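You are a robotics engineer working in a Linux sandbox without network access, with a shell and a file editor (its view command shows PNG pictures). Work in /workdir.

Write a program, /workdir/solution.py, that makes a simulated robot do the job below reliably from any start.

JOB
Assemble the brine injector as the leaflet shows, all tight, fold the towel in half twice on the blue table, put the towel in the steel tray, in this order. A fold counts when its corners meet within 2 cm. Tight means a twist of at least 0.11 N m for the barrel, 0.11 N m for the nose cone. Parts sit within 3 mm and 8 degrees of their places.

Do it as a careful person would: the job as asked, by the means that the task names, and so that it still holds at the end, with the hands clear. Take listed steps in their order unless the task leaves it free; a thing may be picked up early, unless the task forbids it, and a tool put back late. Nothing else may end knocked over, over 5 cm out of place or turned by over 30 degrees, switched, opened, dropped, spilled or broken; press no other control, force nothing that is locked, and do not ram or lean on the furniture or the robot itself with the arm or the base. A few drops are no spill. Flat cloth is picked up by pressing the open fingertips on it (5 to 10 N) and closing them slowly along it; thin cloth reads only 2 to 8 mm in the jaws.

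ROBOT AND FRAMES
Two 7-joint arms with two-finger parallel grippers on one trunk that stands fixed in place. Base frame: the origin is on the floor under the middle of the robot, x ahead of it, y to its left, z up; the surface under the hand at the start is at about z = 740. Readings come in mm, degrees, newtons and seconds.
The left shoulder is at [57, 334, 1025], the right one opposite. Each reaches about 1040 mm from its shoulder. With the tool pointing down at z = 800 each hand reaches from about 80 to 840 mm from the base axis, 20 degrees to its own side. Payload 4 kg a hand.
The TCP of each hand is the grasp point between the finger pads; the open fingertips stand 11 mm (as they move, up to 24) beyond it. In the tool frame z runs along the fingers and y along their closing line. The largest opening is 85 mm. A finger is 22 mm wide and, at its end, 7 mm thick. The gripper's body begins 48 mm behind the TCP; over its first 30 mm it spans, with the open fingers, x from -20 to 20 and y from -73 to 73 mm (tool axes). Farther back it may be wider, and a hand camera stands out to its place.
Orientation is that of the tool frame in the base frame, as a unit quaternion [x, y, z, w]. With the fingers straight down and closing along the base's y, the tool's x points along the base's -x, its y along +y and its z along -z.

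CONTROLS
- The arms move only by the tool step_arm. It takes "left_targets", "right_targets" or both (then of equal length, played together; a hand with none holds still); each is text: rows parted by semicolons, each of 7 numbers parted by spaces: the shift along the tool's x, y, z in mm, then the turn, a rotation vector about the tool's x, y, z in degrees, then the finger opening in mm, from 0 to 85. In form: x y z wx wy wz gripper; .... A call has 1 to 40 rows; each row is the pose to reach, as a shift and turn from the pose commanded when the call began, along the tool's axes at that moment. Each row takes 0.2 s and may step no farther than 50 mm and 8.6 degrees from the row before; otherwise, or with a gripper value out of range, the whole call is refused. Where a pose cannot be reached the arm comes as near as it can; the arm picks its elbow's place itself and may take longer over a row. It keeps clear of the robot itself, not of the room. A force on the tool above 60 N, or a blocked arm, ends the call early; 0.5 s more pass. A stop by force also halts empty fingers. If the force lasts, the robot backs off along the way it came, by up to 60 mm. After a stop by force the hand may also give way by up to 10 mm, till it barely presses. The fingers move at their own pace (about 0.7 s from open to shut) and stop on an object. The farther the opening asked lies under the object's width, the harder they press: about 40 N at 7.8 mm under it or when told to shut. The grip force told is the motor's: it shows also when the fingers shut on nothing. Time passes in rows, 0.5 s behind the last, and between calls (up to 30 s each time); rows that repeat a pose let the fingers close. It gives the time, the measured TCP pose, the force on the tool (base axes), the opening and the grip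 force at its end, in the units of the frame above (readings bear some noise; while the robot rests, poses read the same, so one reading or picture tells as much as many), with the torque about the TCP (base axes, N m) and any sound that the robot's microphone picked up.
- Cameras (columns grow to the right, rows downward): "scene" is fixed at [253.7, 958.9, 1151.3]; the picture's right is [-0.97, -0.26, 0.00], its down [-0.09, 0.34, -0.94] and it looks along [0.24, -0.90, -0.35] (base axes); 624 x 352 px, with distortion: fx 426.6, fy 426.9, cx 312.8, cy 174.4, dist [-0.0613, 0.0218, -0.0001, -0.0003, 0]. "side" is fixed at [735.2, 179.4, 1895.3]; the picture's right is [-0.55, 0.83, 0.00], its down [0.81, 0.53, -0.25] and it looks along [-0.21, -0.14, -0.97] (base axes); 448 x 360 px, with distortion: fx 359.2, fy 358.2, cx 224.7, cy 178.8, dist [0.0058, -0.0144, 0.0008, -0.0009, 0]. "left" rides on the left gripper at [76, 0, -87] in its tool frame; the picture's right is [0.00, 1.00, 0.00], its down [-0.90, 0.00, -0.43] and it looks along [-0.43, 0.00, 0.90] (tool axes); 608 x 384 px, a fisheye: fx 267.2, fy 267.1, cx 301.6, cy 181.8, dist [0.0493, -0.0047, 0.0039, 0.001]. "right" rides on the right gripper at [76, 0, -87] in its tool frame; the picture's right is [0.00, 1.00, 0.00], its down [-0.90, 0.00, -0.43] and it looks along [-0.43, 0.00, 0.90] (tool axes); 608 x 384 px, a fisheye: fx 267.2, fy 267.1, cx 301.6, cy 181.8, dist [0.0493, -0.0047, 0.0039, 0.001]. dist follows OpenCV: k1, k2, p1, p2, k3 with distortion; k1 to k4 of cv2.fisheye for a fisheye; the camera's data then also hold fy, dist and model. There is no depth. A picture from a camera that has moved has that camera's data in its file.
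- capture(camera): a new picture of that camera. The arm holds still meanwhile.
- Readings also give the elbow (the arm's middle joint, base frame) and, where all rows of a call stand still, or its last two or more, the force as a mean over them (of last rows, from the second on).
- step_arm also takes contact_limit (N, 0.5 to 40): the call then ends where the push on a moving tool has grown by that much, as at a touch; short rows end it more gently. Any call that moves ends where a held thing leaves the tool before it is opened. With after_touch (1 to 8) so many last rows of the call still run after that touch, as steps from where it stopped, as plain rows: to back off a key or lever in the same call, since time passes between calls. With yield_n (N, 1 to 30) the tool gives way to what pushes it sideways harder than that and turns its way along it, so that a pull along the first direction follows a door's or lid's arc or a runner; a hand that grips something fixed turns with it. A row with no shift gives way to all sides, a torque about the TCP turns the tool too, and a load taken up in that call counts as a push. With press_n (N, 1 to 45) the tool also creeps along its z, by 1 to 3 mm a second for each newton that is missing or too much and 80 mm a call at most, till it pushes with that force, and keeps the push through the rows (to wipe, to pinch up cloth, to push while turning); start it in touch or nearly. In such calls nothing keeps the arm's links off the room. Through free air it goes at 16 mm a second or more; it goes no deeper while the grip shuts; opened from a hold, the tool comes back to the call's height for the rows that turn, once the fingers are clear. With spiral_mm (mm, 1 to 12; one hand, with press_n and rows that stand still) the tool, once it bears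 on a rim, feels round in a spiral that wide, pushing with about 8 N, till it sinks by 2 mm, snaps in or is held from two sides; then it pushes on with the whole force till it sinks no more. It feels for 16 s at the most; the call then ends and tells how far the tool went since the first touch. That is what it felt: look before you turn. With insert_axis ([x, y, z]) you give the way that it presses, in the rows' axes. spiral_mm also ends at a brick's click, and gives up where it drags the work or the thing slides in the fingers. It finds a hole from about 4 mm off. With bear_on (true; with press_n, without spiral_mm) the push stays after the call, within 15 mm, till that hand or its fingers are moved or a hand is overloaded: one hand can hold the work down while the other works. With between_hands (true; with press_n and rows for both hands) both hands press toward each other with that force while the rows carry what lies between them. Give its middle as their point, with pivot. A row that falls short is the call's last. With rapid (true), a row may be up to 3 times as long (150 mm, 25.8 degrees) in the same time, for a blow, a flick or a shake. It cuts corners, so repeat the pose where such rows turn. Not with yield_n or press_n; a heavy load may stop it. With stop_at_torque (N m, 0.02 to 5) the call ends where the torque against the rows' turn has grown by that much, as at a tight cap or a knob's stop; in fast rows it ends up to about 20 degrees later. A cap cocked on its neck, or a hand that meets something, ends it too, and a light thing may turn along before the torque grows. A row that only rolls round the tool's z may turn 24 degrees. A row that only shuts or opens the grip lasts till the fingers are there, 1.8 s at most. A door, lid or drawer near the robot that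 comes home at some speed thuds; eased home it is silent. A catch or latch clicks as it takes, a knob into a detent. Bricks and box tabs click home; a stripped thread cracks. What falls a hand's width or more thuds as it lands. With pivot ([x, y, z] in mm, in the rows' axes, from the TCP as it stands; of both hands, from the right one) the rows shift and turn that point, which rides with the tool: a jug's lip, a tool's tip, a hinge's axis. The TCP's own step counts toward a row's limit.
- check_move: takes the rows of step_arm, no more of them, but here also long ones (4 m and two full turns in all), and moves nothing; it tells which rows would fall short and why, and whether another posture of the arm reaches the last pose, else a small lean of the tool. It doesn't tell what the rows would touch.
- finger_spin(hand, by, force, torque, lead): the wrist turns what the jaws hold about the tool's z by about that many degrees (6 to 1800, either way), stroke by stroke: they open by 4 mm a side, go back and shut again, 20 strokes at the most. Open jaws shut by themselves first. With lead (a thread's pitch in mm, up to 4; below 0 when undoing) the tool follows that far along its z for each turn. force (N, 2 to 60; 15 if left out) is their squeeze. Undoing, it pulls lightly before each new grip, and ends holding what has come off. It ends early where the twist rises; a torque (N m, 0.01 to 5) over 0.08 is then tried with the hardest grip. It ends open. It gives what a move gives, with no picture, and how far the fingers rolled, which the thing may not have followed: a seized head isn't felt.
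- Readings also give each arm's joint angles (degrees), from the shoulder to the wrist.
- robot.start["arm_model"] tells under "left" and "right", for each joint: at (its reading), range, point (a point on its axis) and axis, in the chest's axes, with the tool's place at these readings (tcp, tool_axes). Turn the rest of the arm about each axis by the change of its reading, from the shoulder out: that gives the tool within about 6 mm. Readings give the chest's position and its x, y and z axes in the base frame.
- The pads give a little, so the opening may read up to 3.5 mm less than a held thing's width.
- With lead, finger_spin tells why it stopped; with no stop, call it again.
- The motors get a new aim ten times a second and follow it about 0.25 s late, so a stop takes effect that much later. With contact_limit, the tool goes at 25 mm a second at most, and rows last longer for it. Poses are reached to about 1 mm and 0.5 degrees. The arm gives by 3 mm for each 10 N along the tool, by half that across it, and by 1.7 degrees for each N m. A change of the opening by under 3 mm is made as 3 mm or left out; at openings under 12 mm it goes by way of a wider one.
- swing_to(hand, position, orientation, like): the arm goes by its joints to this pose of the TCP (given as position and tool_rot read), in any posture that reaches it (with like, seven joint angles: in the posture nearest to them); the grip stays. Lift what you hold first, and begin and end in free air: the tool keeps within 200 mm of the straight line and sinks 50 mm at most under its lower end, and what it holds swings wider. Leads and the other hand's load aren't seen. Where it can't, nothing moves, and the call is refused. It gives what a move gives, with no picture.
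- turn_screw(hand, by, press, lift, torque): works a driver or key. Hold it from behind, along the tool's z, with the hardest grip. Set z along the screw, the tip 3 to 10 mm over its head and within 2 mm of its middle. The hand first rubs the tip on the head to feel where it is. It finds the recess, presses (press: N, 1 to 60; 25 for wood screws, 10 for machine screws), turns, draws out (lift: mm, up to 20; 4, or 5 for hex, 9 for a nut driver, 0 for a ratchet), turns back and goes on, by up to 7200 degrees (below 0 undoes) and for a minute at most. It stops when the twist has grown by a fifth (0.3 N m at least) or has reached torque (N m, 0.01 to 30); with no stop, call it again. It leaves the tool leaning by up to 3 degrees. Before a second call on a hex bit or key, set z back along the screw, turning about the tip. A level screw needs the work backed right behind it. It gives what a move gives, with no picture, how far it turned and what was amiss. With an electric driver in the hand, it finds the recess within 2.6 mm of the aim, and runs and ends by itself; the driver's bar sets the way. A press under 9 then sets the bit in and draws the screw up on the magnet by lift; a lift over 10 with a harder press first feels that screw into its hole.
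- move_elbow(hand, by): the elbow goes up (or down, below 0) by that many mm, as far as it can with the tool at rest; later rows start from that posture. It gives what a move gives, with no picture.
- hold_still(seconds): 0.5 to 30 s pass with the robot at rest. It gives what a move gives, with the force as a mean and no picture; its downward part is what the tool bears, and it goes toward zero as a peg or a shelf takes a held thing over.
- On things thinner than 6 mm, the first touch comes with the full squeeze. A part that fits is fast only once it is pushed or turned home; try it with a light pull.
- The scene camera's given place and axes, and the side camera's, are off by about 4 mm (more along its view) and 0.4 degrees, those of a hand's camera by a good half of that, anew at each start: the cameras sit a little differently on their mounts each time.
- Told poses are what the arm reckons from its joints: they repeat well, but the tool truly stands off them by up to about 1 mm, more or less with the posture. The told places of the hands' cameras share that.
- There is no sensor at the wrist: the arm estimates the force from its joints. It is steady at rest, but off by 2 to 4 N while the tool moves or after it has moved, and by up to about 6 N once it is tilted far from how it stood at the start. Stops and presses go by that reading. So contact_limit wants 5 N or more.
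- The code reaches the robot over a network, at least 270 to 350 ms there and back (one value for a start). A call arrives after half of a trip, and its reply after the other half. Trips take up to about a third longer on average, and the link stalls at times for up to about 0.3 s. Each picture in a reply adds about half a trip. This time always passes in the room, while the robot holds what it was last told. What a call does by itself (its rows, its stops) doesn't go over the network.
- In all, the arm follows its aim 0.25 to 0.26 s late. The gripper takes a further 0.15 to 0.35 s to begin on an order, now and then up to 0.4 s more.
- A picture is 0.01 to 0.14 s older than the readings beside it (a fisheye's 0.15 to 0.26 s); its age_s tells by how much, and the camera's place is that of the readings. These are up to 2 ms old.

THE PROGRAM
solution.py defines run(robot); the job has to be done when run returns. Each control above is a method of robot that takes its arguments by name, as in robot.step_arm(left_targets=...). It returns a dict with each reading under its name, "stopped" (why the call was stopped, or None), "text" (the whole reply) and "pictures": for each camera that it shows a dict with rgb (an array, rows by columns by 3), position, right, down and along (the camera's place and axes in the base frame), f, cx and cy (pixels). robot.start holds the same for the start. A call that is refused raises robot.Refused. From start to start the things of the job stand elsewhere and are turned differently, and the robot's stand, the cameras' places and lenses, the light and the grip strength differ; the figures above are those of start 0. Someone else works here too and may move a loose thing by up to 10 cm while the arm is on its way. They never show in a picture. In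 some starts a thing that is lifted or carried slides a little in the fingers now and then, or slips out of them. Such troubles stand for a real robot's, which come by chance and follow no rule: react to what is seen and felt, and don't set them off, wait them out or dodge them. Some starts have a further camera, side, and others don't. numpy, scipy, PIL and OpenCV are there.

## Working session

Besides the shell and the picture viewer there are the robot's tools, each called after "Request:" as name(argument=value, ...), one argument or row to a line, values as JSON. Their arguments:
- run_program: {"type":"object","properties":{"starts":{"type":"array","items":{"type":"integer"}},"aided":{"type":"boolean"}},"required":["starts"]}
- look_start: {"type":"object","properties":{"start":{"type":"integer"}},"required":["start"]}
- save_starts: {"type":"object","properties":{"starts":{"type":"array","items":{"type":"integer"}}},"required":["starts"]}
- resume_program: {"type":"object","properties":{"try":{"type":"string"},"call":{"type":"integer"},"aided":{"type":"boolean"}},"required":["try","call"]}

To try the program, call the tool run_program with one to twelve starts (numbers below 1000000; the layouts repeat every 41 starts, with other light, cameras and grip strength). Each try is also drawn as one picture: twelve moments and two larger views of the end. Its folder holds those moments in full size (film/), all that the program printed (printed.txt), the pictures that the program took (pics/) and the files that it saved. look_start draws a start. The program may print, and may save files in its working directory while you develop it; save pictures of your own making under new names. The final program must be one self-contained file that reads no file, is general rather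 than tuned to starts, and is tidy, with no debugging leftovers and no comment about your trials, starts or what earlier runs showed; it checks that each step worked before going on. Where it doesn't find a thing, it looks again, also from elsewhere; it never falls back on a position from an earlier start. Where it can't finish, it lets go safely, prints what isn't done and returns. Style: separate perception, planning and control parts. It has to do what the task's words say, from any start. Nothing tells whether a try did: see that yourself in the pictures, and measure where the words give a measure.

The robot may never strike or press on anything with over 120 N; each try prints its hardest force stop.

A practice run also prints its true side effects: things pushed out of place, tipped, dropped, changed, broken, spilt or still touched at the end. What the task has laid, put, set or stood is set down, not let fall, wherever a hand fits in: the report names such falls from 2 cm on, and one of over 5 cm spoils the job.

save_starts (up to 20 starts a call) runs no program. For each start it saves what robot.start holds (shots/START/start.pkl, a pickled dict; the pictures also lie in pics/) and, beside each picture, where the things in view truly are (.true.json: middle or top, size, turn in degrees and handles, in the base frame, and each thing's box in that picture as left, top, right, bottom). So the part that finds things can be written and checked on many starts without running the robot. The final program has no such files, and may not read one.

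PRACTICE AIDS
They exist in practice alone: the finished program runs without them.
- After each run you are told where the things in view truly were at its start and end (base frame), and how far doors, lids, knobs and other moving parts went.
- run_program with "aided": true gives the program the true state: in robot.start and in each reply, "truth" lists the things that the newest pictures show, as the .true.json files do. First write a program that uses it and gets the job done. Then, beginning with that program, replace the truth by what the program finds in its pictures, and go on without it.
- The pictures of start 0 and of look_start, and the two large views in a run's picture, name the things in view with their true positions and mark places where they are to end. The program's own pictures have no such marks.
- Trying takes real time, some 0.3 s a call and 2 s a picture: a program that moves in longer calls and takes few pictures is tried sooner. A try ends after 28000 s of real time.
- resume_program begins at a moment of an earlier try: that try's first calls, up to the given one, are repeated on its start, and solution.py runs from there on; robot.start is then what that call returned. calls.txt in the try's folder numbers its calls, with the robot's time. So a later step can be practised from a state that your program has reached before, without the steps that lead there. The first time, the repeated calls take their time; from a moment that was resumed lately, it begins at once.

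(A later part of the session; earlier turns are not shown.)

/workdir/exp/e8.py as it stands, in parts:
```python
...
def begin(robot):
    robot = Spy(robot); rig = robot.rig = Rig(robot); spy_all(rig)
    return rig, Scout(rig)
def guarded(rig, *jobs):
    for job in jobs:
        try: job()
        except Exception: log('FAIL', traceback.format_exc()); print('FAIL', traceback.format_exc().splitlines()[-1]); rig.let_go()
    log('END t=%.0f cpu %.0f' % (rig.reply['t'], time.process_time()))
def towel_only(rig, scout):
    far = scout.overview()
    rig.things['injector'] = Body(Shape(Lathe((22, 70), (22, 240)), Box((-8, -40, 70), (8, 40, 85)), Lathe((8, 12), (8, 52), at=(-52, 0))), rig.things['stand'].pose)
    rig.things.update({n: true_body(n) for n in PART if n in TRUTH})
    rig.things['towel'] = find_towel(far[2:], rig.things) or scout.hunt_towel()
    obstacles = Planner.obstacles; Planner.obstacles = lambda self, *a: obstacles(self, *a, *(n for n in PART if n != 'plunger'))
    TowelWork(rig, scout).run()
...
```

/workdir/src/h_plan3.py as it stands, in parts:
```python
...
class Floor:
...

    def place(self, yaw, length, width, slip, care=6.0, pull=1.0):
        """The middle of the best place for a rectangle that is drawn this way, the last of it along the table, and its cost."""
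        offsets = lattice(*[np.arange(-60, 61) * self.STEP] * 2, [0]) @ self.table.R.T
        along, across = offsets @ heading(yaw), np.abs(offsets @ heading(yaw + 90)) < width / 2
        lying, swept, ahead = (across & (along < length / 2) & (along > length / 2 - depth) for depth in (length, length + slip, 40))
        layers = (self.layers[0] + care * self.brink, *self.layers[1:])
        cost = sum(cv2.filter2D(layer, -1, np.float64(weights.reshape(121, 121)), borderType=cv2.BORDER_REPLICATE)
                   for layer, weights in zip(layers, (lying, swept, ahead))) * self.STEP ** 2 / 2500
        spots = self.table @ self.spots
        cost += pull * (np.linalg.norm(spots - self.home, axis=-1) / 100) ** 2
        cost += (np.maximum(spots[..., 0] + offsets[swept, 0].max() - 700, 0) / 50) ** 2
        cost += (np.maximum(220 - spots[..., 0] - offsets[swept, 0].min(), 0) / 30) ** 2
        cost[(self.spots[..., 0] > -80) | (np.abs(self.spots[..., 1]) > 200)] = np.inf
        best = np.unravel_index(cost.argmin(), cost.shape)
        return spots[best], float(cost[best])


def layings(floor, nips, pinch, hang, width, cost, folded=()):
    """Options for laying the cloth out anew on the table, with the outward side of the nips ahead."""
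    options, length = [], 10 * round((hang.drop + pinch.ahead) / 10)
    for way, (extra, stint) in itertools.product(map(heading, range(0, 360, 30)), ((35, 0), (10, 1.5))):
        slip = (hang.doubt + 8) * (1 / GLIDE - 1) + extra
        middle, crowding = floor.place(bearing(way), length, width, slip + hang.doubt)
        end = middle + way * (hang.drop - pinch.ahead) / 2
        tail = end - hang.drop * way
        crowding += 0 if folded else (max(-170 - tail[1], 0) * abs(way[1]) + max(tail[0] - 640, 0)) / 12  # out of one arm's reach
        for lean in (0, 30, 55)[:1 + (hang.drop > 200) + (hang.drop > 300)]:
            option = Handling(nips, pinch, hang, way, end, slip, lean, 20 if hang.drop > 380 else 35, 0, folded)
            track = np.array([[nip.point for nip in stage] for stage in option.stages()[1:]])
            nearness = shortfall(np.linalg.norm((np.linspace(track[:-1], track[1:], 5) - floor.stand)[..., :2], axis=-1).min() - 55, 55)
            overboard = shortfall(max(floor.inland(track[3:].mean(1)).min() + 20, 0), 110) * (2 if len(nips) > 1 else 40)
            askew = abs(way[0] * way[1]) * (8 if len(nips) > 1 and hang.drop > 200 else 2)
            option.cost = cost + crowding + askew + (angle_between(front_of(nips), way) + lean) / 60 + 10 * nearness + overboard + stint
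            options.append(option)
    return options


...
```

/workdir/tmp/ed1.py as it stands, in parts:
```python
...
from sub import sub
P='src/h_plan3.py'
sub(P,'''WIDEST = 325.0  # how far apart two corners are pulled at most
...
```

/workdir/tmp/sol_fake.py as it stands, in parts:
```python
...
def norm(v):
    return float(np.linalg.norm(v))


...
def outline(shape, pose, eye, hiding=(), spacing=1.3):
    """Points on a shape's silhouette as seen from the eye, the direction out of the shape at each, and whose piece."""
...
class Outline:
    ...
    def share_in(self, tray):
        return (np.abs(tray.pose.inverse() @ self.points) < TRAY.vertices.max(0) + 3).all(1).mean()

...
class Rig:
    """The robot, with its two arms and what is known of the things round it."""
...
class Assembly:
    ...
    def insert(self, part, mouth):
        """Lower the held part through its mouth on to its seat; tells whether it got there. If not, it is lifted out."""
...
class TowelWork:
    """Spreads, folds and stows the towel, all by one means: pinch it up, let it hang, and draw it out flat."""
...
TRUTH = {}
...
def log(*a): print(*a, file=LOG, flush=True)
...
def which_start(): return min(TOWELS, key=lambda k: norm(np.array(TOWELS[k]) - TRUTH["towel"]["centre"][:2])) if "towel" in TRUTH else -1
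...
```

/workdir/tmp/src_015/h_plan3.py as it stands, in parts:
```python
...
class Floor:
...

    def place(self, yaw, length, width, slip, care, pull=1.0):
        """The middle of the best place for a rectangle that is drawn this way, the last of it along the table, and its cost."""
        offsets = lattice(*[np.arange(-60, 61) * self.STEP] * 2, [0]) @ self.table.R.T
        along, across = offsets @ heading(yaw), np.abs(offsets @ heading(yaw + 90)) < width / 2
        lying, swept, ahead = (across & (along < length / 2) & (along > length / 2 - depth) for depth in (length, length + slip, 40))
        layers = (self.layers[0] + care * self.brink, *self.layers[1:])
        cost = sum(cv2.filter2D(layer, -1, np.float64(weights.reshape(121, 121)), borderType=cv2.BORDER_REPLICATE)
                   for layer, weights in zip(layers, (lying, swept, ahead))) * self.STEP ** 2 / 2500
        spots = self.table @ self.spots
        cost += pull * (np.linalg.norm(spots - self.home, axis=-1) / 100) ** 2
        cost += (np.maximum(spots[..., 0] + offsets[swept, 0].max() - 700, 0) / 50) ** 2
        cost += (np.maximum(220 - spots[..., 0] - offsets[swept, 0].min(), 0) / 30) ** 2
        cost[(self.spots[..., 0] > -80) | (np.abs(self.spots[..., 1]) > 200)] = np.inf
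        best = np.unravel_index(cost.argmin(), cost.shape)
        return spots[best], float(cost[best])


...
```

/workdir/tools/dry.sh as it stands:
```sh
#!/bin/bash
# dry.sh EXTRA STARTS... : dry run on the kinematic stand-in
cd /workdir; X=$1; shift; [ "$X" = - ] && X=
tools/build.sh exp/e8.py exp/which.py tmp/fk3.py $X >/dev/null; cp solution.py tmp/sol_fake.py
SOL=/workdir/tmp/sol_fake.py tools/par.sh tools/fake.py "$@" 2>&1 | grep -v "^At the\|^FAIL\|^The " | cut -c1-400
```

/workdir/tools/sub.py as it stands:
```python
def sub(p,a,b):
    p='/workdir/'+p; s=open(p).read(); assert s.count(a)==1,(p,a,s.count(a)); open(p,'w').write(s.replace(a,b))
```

```bash
cd /workdir; python - <<'E'
import sys; sys.path.insert(0,'tools')
from sub import sub
P='src/h_plan3.py'
sub(P,'''    for way, (extra, stint) in itertools.product(map(heading, range(0, 360, 30)), ((35, 0), (10, 1.5))):''',
'''    for way, (extra, care, stint) in itertools.product(map(heading, range(0, 360, 30)), ((35, 6, 0), (10, 6, 1.5), (10, 0.7, 8))):''')
sub(P,'''slip + hang.doubt)''','''slip + hang.doubt, care)''')
sub(P,'''slip, care=6.0, pull=1.0):''','''slip, care, pull=1.0):''')
E
cat > exp/e13.py <<'E'
class TimeUp(BaseException): pass
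def cap_time(rig, limit):
    old = Rig.call
    def call(self, *a, **k):
        if self.reply['t'] > limit: raise TimeUp()
        return old(self, *a, **k)
    Rig.call = call
def true_gap(n):
    c = np.array(TRUTH['towel']['own_corners'], float); g = sorted(norm((a - b)[:2]) for a, b in itertools.combinations(c, 2))
    return g[1] if n == 1 else g[-1]
_is_folded = TowelWork.is_folded
def is_folded(self, outline, stowed):
    r = _is_folded(self, outline, stowed); g = true_gap(len(self.folds))
    log('PRINT fold', len(self.folds), 'stowed' * bool(stowed), 'seen', r, 'true %.0f' % g, 'in %.2f' % outline.share_in(self.rig.things['tray']))
    return g < (26, 40)[len(self.folds) - 1] or bool(stowed)
TowelWork.is_folded = is_folded
_run = TowelWork.run
def run_on(self):
    while True:
        _run(self); print('stowed at %.0f, gap %.0f' % (self.rig.reply['t'], true_gap(2))); self.folds = []
TowelWork.run = run_on
def run(robot):
    global HANG
    rig, scout = begin(robot); log('START', which_start(), time.time())
    try:
        HANG = True; cap_time(rig, 500)
        guarded(rig, lambda: towel_only(rig, scout))
    except TimeUp:
        log('TIMEUP'); print('time up')
E
tools/par.sh tmp/op.py 15:2 15:38 | cut -c1-170; tools/dry.sh tmp/fk4.py 2 5 3 11 19 23 27 29 33 6; for s in 2 5 3 11 19 23 27 29 33 6; do echo == $s; grep -E "^(PLAN|PRINT|FAIL|SPYERR|END|Trace|[A-Za-z]*Error)" tmp/fake/$s/log.txt | sed -E 's/ own .*//; s/ \[\(.*//' | cut -c1-130 | head -8; done
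```

```text
2 t=28 a0.30 fold 99 hem 99 pair 32 one 48 -> 33 pair front -103 way 0 lean 30 D44 B45 [3, 1] tail -29 cpu 3
2 t=80 a0.43 fold 99 hem 44 pair 39 one 48 -> 40 pair front 50 way 0 lean 30 B37 A37 [2, 1] tail -29 cpu 4
2 t=130 a0.80 fold 99 hem 29 pair 34 one 50 -> 30 hem249 front 171 way 90 lean 30 C96 A94 [2, 6] tail 158 cpu 4
2 t=174 a0.53 fold 99 hem 9 pair 42 one 49 -> 19 over252 front 3 way 0 lean 0 B41 C61 [1, 0] tail 5 cpu 3
2 t=228 a0.54 fold 99 hem 68 pair 43 one 48 -> 44 pair front 25 way 0 lean 30 B46 C25 [1, 0] tail -29 cpu 2
2 t=272 a0.60 fold 99 hem 73 pair 42 one 50 -> 42 pair front -3 way 0 lean 30 B53 D39 [1, 0] tail -29 cpu 2
2 t=321 a0.64 fold 99 hem 58 pair 41 one 47 -> 42 pair front -1 way 0 lean 30 B46 D43 [2, 1] tail -29 cpu 2
2 t=376 a0.50 fold 99 hem 54 pair 49 one 54 -> 50 pair front -15 way 0 lean 30 B51 D46 [1, 2] tail -29 cpu 3
2 t=455 a0.47 fold 99 hem 58 pair 35 one 48 -> 39 pair front -9 way 0 lean 30 D47 C52 [1, 1] tail -29 cpu 4
38 t=27 a0.34 fold 99 hem 99 pair 27 one 46 -> 27 pair front 52 way 0 lean 30 B30 D46 [0, 2] tail 43 cpu 1
38 t=73 a0.42 fold 99 hem 26 pair 24 one 44 -> 24 pair front 61 way 0 lean 0 B40 A33 [1, 1] tail 43 cpu 2
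38 t=127 a0.71 fold 99 hem 17 pair 31 one 46 -> 28 over268 front -66 way 0 lean 0 D39 C34 [1, 0] tail 99 cpu 7
38 t=165 a0.72 fold 99 hem 16 pair 32 one 46 -> 28 over266 front -64 way 0 lean 0 D38 C33 [1, 1] tail 99 cpu 6
38 t=215 a0.88 fold 99 hem -1 pair 17 one 45 -> 9 hem248 front -3 way 0 lean 0 B29 C34 [1, 0] tail 15 cpu 9
38 t=260 a0.97 fold 379 hem -4 pair 19 one 44 -> -4 FLIP250 front 1 way 0 lean 0 A35 D36 [1, 1] tail 47 cpu 1
38 t=318 a1.04 fold -19 hem 0 pair 17 one 45 -> -17 fold290 front 1 way 60 lean 0 A173 D172 [1, 1] tail 155 cpu 1
38 t=413 a0.34 fold 99 hem 28 pair 35 one 49 -> 29 hem253 front -88 way 0 lean 30 D36 A28 [0, 0] tail 15 cpu 1
38 t=457 a0.55 fold 99 hem 19 pair 22 one 48 -> 21 hem248 front 0 way 0 lean 0 C42 A70 [0, 1] tail 57 cpu 2
5 sim 181 cpu 10.1 swings 0 set()
3 sim 420 cpu 26.7 swings 0 set()
11 sim 185 cpu 12.6 swings 0 set()
19 sim 192 cpu 12.0 swings 0 set()
23 sim 222 cpu 13.3 swings 0 set()
27 sim 195 cpu 10.8 swings 1 set()
2 sim 773 cpu 96.4 swings 0 {'Failure: the towel could not be folded and stowed', 'PRINT FAIL Failure: the towel could not be folded and stowed'}
29 sim 201 cpu 16.1 swings 4 set()
33 sim 897 cpu 50.9 swings 0 {'PRINT FAIL Failure: the towel could not be folded and stowed', 'Failure: the towel could not be folded and stowed'}
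6 sim 368 cpu 48.9 swings 0 set()
== 2
PLAN 4.1s optcost 44.2 fold [] span -135 drop 305 lean 30 - front 80 way 0
PLAN 2.5s optcost 17.9 fold [] span 307 drop 247 lean 0 - front -0 way 0
PLAN 2.5s optcost 17.9 fold [] span 307 drop 247 lean 0 - front -0 way 0
PLAN 2.5s optcost 22.9 fold [] span 307 drop 247 lean 0 - front -0 way 0
PLAN 2.5s optcost 27.9 fold [] span 307 drop 247 lean 0 - front -0 way 0
PLAN 3.6s optcost 32.9 fold [] span 307 drop 247 lean 0 - front -0 way 0
PLAN 5.3s optcost 36.8 fold [] span -283 drop 305 lean 30 - front -0 way 0
PLAN 2.7s optcost 18.6 fold [] span 307 drop 247 lean 0 - front -0 way 0
== 5
PLAN 0.1s optcost 51.0 fold [] span 0 drop 380 lean 0 - front 51 way -90
PLAN 0.5s optcost 20.2 fold [] span 212 drop 313 lean 30 SPREAD front 90 way 0
PLAN 0.2s optcost -12.7 fold [290. 175.] span 253 drop 155 lean 0 - front -180 way 180
PLAN 1.1s optcost 1.6 fold [175. 145.] span 139 drop 110 lean 0 - front 90 way 60
PLAN 0.1s optcost 0.1 fold [] span 0 drop 60 lean 0 CARRY front 60 way 69
END t=181 cpu 10
== 3
PLAN 0.2s optcost 56.0 fold [] span 0 drop 380 lean 0 - front -28 way 90
PLAN 1.1s optcost 17.8 fold [] span 213 drop 313 lean 0 SPREAD front -90 way 0
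PLAN 0.8s optcost 0.3 fold [] span 249 drop 308 lean 0 FLIP front 0 way 0
PLAN 0.3s optcost 3.2 fold [] span 248 drop 308 lean 0 FLIP front -0 way 0
PLAN 0.3s optcost 8.2 fold [] span 248 drop 308 lean 0 FLIP front -0 way 0
PLAN 0.3s optcost 13.2 fold [] span 248 drop 308 lean 0 FLIP front -0 way 0
PLAN 0.3s optcost 18.2 fold [] span 248 drop 308 lean 0 FLIP front -0 way 0
PLAN 0.3s optcost 23.5 fold [] span 248 drop 308 lean 0 FLIP front -0 way 0
== 11
PLAN 0.1s optcost 48.0 fold [] span 0 drop 380 lean 0 - front -87 way -90
PLAN 0.3s optcost 20.7 fold [] span 267 drop 252 lean 0 SPREAD front 0 way 0
PLAN 1.2s optcost -19.4 fold [290. 175.] span 254 drop 155 lean 0 - front 90 way 60
PLAN 2.5s optcost 2.7 fold [175. 145.] span 139 drop 110 lean 0 - front -30 way 30
PLAN 0.1s optcost 1.3 fold [] span 0 drop 60 lean 0 CARRY front 30 way 106
END t=185 cpu 13
== 19
PLAN 0.1s optcost 50.0 fold [] span 0 drop 380 lean 0 - front -153 way 90
PLAN 1.1s optcost 16.7 fold [] span 213 drop 313 lean 30 SPREAD front -90 way 0
PLAN 0.3s optcost -0.1 fold [290. 175.] span 254 drop 155 lean 0 - front -180 way 180
PLAN 0.4s optcost 0.0 fold [175. 145.] span 139 drop 110 lean 0 - front 90 way 90
PLAN 0.1s optcost 0.0 fold [] span 0 drop 60 lean 0 CARRY front 90 way 93
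END t=192 cpu 12
== 23
PLAN 0.5s optcost 56.6 fold [] span 0 drop 380 lean 0 - front 106 way 90
PLAN 1.1s optcost 15.7 fold [] span 213 drop 313 lean 0 SPREAD front -90 way 0
PLAN 0.3s optcost -1.0 fold [] span 248 drop 308 lean 0 FLIP front -0 way 0
PLAN 0.2s optcost 4.2 fold [290. 175.] span 254 drop 155 lean 0 - front -180 way 180
PLAN 0.6s optcost 0.0 fold [175. 145.] span 139 drop 110 lean 0 - front 90 way 90
PLAN 0.1s optcost 0.1 fold [] span 0 drop 60 lean 0 CARRY front 90 way 82
END t=222 cpu 13
== 27
PLAN 0.1s optcost 50.9 fold [] span 0 drop 380 lean 0 - front 142 way -90
PLAN 0.4s optcost 22.2 fold [] span 267 drop 252 lean 0 SPREAD front 0 way 0
PLAN 0.9s optcost -13.0 fold [290. 175.] span 254 drop 155 lean 0 - front 90 way 90
PLAN 1.2s optcost 0.0 fold [175. 145.] span 139 drop 110 lean 0 - front -180 way 180
PLAN 0.1s optcost 1.2 fold [] span 0 drop 60 lean 0 CARRY front -180 way 110
END t=195 cpu 11
== 29
PLAN 0.1s optcost 52.3 fold [] span 0 drop 380 lean 0 - front -141 way 90
PLAN 1.2s optcost 23.6 fold [] span 266 drop 252 lean 0 SPREAD front 0 way 0
PLAN 4.7s optcost 25.3 fold [290. 175.] span 254 drop 155 lean 0 - front 90 way 90
PLAN 1.6s optcost 1.5 fold [175. 145.] span 139 drop 110 lean 0 - front -0 way 90
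PLAN 0.1s optcost 0.1 fold [] span 0 drop 61 lean 0 CARRY front 90 way 82
END t=201 cpu 16
== 33
PLAN 0.1s optcost 49.6 fold [] span 0 drop 380 lean 0 - front 5 way 120
PLAN 0.8s optcost 18.3 fold [] span 266 drop 252 lean 30 SPREAD front -150 way 180
PLAN 0.4s optcost 9.8 fold [] span 307 drop 247 lean 30 SPREAD front 180 way 180
PLAN 0.5s optcost 14.7 fold [] span 307 drop 247 lean 30 SPREAD front 180 way 180
PLAN 1.8s optcost 19.7 fold [] span 307 drop 247 lean 30 SPREAD front 180 way 180
PLAN 2.4s optcost 21.8 fold [] span -223 drop 305 lean 30 - front 88 way 0
PLAN 0.7s optcost 8.8 fold [] span 307 drop 247 lean 30 SPREAD front 180 way 180
PLAN 0.4s optcost 10.1 fold [] span 307 drop 247 lean 30 SPREAD front 180 way 180
== 6
PLAN 3.3s optcost 37.3 fold [] span -135 drop 305 lean 0 - front -54 way 0
PLAN 3.5s optcost 29.5 fold [] span -283 drop 305 lean 0 - front -0 way 0
PLAN 3.5s optcost 29.5 fold [] span -283 drop 305 lean 0 - front -0 way 0
PLAN 4.7s optcost 33.6 fold [] span -284 drop 305 lean 0 - front -0 way 0
PLAN 6.7s optcost 35.4 fold [] span 306 drop 174 lean 0 - front -0 way 0
PLAN 3.1s optcost 27.7 fold [] span 212 drop 313 lean 55 SPREAD front 90 way 90
PLAN 2.9s optcost 21.5 fold [] span 307 drop 247 lean 0 SPREAD front 0 way 0
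PLAN 3.8s optcost 26.2 fold [290. 175.] span 254 drop 155 lean 0 - front 90 way 90
```

```bash
cd /workdir && ls src exp tools && wc -l src/*.py && cat exp/e13.py && cat tools/build.sh
```

```text
exp:
base0.py
dbg.py
e1.py
e10.py
e11.py
e12.py
e13.py
e2.py
e3.py
e4.py
e5.py
e6.py
e7.py
e8.py
e9.py
which.py

src:
a_geom.py
b_kin.py
c_shapes.py
c_things.py
d_view.py
e_fit.py
f_furniture.py
g_parts.py
g_towel.py
h_plan.py
h_plan2.py
h_plan3.py
i_control.py
j_scout.py
k_assembly.py
l_towel.py
m_job.py

tools:
build.sh
common.py
dry.sh
fake.py
ls.sh
lv.sh
mont.py
moves.py
par.sh
sub.py
times.py
tl.sh
truth.py
   101 src/a_geom.py
    85 src/b_kin.py
   100 src/c_shapes.py
   114 src/c_things.py
   157 src/d_view.py
   183 src/e_fit.py
   126 src/f_furniture.py
   253 src/g_parts.py
   202 src/g_towel.py
   286 src/h_plan.py
   310 src/h_plan2.py
   353 src/h_plan3.py
   216 src/i_control.py
   174 src/j_scout.py
   306 src/k_assembly.py
   174 src/l_towel.py
    19 src/m_job.py
  3159 total
class TimeUp(BaseException): pass
def cap_time(rig, limit):
    old = Rig.call
    def call(self, *a, **k):
        if self.reply['t'] > limit: raise TimeUp()
        return old(self, *a, **k)
    Rig.call = call
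def true_gap(n):
    c = np.array(TRUTH['towel']['own_corners'], float); g = sorted(norm((a - b)[:2]) for a, b in itertools.combinations(c, 2))
    return g[1] if n == 1 else g[-1]
_is_folded = TowelWork.is_folded
def is_folded(self, outline, stowed):
    r = _is_folded(self, outline, stowed); g = true_gap(len(self.folds))
    log('PRINT fold', len(self.folds), 'stowed' * bool(stowed), 'seen', r, 'true %.0f' % g, 'in %.2f' % outline.share_in(self.rig.things['tray']))
    return g < (26, 40)[len(self.folds) - 1] or bool(stowed)
TowelWork.is_folded = is_folded
_run = TowelWork.run
def run_on(self):
    while True:
        _run(self); print('stowed at %.0f, gap %.0f' % (self.rig.reply['t'], true_gap(2))); self.folds = []
TowelWork.run = run_on
def run(robot):
    global HANG
    rig, scout = begin(robot); log('START', which_start(), time.time())
    try:
        HANG = True; cap_time(rig, 500)
        guarded(rig, lambda: towel_only(rig, scout))
    except TimeUp:
        log('TIMEUP'); print('time up')
#!/bin/sh
cd /workdir
if [ -n "$1" ]; then cat src/*.py exp/dbg.py "$@" > solution.py; else cat src/*.py > solution.py; fi
python -m py_compile solution.py && wc -l solution.py
```

```bash
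cd /workdir && cat src/l_towel.py
```

```text
# ---------------------------------------------------------------------------
# Control: the towel
# ---------------------------------------------------------------------------

class TowelWork:
    """Spreads, folds and stows the towel, all by one means: pinch it up, let it hang, and draw it out flat."""

    def __init__(self, rig, scout):
        self.rig, self.scout, self.floor = rig, scout, Floor(rig.things)
        self.spot, self.long = rig.things["towel"].pose.p, Y
        self.folds, self.spine, self.last, self.wary, self.setbacks, self.thickness = [], X, [], True, 0, 0.0
        self.flap = np.zeros(3)  # towards the short hem that lies turned back on top, if one does
        self.habit = 0  # how many times in a row the towel was stretched, or, below 0, shaken out

    def run(self):
        for attempt in range(24):
            try:
                if self.advance(min(max(attempt - 6, 0) + 3 * self.setbacks, 8)):
                    return
            except Trouble as trouble:
                print(f"At the towel: {trouble}")
                self.setbacks += 1
                self.rig.let_go()
        raise Failure("the towel could not be folded and stowed")

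    def advance(self, variety):
        """Look at the towel and do what it needs next; tells whether nothing was left to do."""
        things = self.rig.things
        if len(self.folds) == 2:
            self.scout.find_again("tray", find_tray)
        outline = self.inspect()
        stowed = len(self.folds) == 2 and outline.share_in(things["tray"]) > 0.5
        if self.folds and not self.is_folded(outline, stowed):
            self.folds = []
        if len(self.folds) == 2 and outline.share_in(things["tray"]) > 0.97:
            return True
        if len(self.folds) == 2:
            options = stowings(things["tray"], outline, self.spine)
        elif self.folds:
            options = second_folds(self.floor, outline, self.spine, self.folds[0])
        else:
            options = (first_folds(self.floor, outline, self.flap)
                       + stretchings(self.floor, outline, self.last, 5 * max(self.habit - 1, 0))
                       + shakings_out(self.floor, outline, self.last, 4 * max(-self.habit - 2, 0)))
        for option in options:
            option.cost += variety * self.rig.chance.random()
        done = self.handle(options, outline)
        if done and done.folded:
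            self.folds.append(done.folded)
        if done:
            self.habit = 0 if self.folds else max(self.habit, 0) + 1 if done.hang.neat else min(self.habit, 0) - 1
        return False

    def is_folded(self, outline, stowed):
        if stowed:
            return max(outline.rectangle(self.spine)[1:]) < max(self.folds[-1]) + 35
        return outline.fold_gap(self.spine, *self.folds[-1]) < 20

    def inspect(self):
        """The towel's outline, seen from above."""
        rig = self.rig
        for distance in (380 if self.folds else 460, 460, 500, 540):
            angles = lattice(range(0, 360, 15), (-10, 0, 10, -25))
            poses = [viewpoint(self.spot, distance, down(bearing(self.long) + 90 + yaw, pitch), 15) for yaw, pitch in angles]
            costs = np.abs(angles[:, 1] + 10) / 10 + np.abs(wrap(angles[:, 0], 90)) / 10 + np.abs(wrap(angles[:, 0], 180)) / 30
            rig.lead(rig.right, rig.choices(rig.right, poses, costs), 85, rig.aside(rig.left, self.spot))
            outline = Outline(rig.look(rig.right), rig.things, self.spot)
            rig.things["towel"] = outline.body(45) if outline.area else self.scout.hunt_towel()
            shift, self.spot = norm(rig.things["towel"].pose.p - self.spot), rig.things["towel"].pose.p
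            if outline.area and (shift < 90 or outline.free.mean() > 0.95):
                return outline
        raise Trouble("the towel is not to be seen in full")

    def handle(self, options, outline):
        """Carry out the best of these options; returns it if the cloth was held to the end."""
        rig = self.rig
        option, courses = self.approach(options)
        arms = [course.arm for course in courses]
        if self.wary and (outline.likeness_near(option.nips[-1].point, rig.look(arms[-1])) or 1) < 0.45:
            self.wary = False
            return None
        self.wary = True
        held = self.pinch(option, courses) and self.lay(option, courses)
        rig.follow({arm: [arm.pose @ Pose(-55 * Z)] for arm in arms}, step=12)
        self.setbacks = 0 if held else self.setbacks + 1
        if held:
            self.spine, self.spot = option.way, vec(*option.end[:2], TABLE_Z) - (option.hang.drop - option.pinch.ahead) / 2 * option.way
            self.long = self.spine if option.hang.drop > option.hang.span + 20 else np.cross(Z, self.spine)
            self.last = abreast(option.end + (option.pinch.ahead - 28) * option.way, option.way, option.hang.span, 0, len(arms))
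            self.flap = option.way * (option.pinch is FLIP)
        return option if held else None

    def approach(self, options):
        """Bring the hands over the nips of the best option whose whole course is in reach from there."""
        rig = self.rig
        for _ in range(4):
            option, courses = plan_handling(rig.planner, options)
            if courses is None:
                break
            with contextlib.suppress(Blocked):
                if self.hover(courses, option.pinch.sweep) and rig.in_reach({c.arm: [(pose, 20) for pose in c.way] for c in courses}):
                    return option, courses
            options = [other for other in options if other.nips is not option.nips or other.way @ option.way < 0.99]
        raise Trouble("the hands can't get at the towel")

    def hover(self, courses, opening):
        rig, arms = self.rig, [course.arm for course in courses]
        if len(courses) == 2:
            return rig.travel_both({c.arm: (c.poses[0], c.joints[0]) for c in courses}, dict.fromkeys(arms, opening))
        stops, idle = list(zip(courses[0].way, courses[0].joints)), rig.other(arms[0])
        nearest = max((pose.p for pose in courses[0].way), key=lambda point: idle.kinematics.outward * point[1])
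        rig.lead(arms[0], stops[:1], opening, rig.aside(idle, nearest), stops[::3])
        return True

    def pinch(self, option, courses):
        """Gather the cloth up between the fingers and lift it a little. If a layer stays behind, smooth it out again.

        So also if it is bunched crosswise between them, which would make a fold come out askew."""
        rig, pinch = self.rig, option.pinch
        widths = np.linspace(pinch.sweep, 0, round(pinch.sweep / 6) + 1)
        creeps = {c.arm: np.outer(1 - widths / pinch.sweep, pinch.creep * nip.outward) for c, nip in zip(courses, option.nips)}
        rig.follow({c.arm: [c.poses[1].shifted((fingertip(pinch.sweep) - 13) * Z)] for c in courses}, step=15, rest=0)
        closing = {arm: [(arm.aim.shifted(shift), width) for shift, width in zip(shifts, widths)] for arm, shifts in creeps.items()}
        rig.play({arm: rows[:1] * 8 + rows + rows[-1:] for arm, rows in closing.items()}, press_n=pinch.press + 3 * min(self.setbacks, 2))
        pressed = {arm: arm.pose for arm in closing}
        bunched = option.folded and self.setbacks < 2 and max(arm.width for arm in closing) > 8.5
        if not bunched and self.draw(courses, slice(2, 3), 12):
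            self.thickness = self.thickness if self.folds else min(arm.width for arm in closing)
            return True
        rig.follow({arm: [pose.shifted(HOVER * Z)] for arm, pose in pressed.items()}, step=10, rest=0)
        self.smooth({arm: -shifts[-1] for arm, shifts in creeps.items()}, pinch.sweep)
        return False

    def smooth(self, shifts, sweep):
        """Set the fingertips down on the cloth and open them along it, while each hand makes its shift."""
        widths = [0] * 6 + list(np.linspace(0, sweep, round(sweep / 5) + 1))
        self.rig.play({arm: [(arm.aim.shifted((fingertip(width) - fingertip(0) - HOVER + 1) * Z + width / sweep * shift), width)
                             for width in widths] for arm, shift in shifts.items()}, press_n=5)

    def lay(self, option, courses):
        """Let the cloth hang, draw it out and open the fingers; tells whether they held it to the end."""
        rig, arms = self.rig, [course.arm for course in courses]
        held = not option.hang.slack or self.draw(courses, slice(3, 4), 25) and self.tauten(option, courses)
        held = held and self.draw(courses, slice(3, 5), 25) and self.draw(courses, slice(5, 8), 18)
        held = held and (not option.pinch.smooths or self.draw(courses, slice(8, -1), 9))
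        if not held:
            self.last, self.flap = [], np.zeros(3)
            rig.follow({arm: [arm.pose.shifted(min(TABLE_Z + 45 - arm.pose.p[2], 0) * Z)] for arm in arms}, step=20, contact_limit=8)
        if held and option.pinch.smooths:
            self.smooth(dict.fromkeys(arms, option.pinch.stroke * option.way), option.pinch.sweep)
        else:
            rig.play({arm: [(arm.aim, width) for width in (16, 32)] for arm in arms})
        return held

    def tauten(self, option, courses):
        """Move the hands apart till the cloth is taut between them, and fit the rest of their courses to that span."""
        def line():
            first, second = (course.arm.pose @ (fingertip(0) * Z) for course in courses)
            return second - first

        shift = (WIDEST - norm(line())) / 2 * unit(line() * [1, 1, 0])
        self.rig.follow({c.arm: [c.arm.aim.shifted(sign * shift)] for c, sign in zip(courses, (-1, 1))}, step=4, rest=0, contact_limit=6)
        option.hang = Hang.by_corners(norm(line()) - 6)
        for course, nips in zip(courses, zip(*option.stages())):
            course.poses[3:-1] = [nip.tool(*course.stance) for nip in nips[3:]]
        return min(course.arm.width for course in courses) > 0.9

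    def draw(self, courses, stages, step):
        """Run through some stages; tells whether each hand got there with the cloth, and with more than one layer of a folded one."""
        self.rig.follow({course.arm: course.poses[stages] for course in courses}, step=step)
        arrived = all(norm(course.arm.pose.p - course.poses[stages][-1].p) < 12 for course in courses)
        return arrived and min(course.arm.width for course in courses) > (1.25 * self.thickness if self.folds else 0.9)
```

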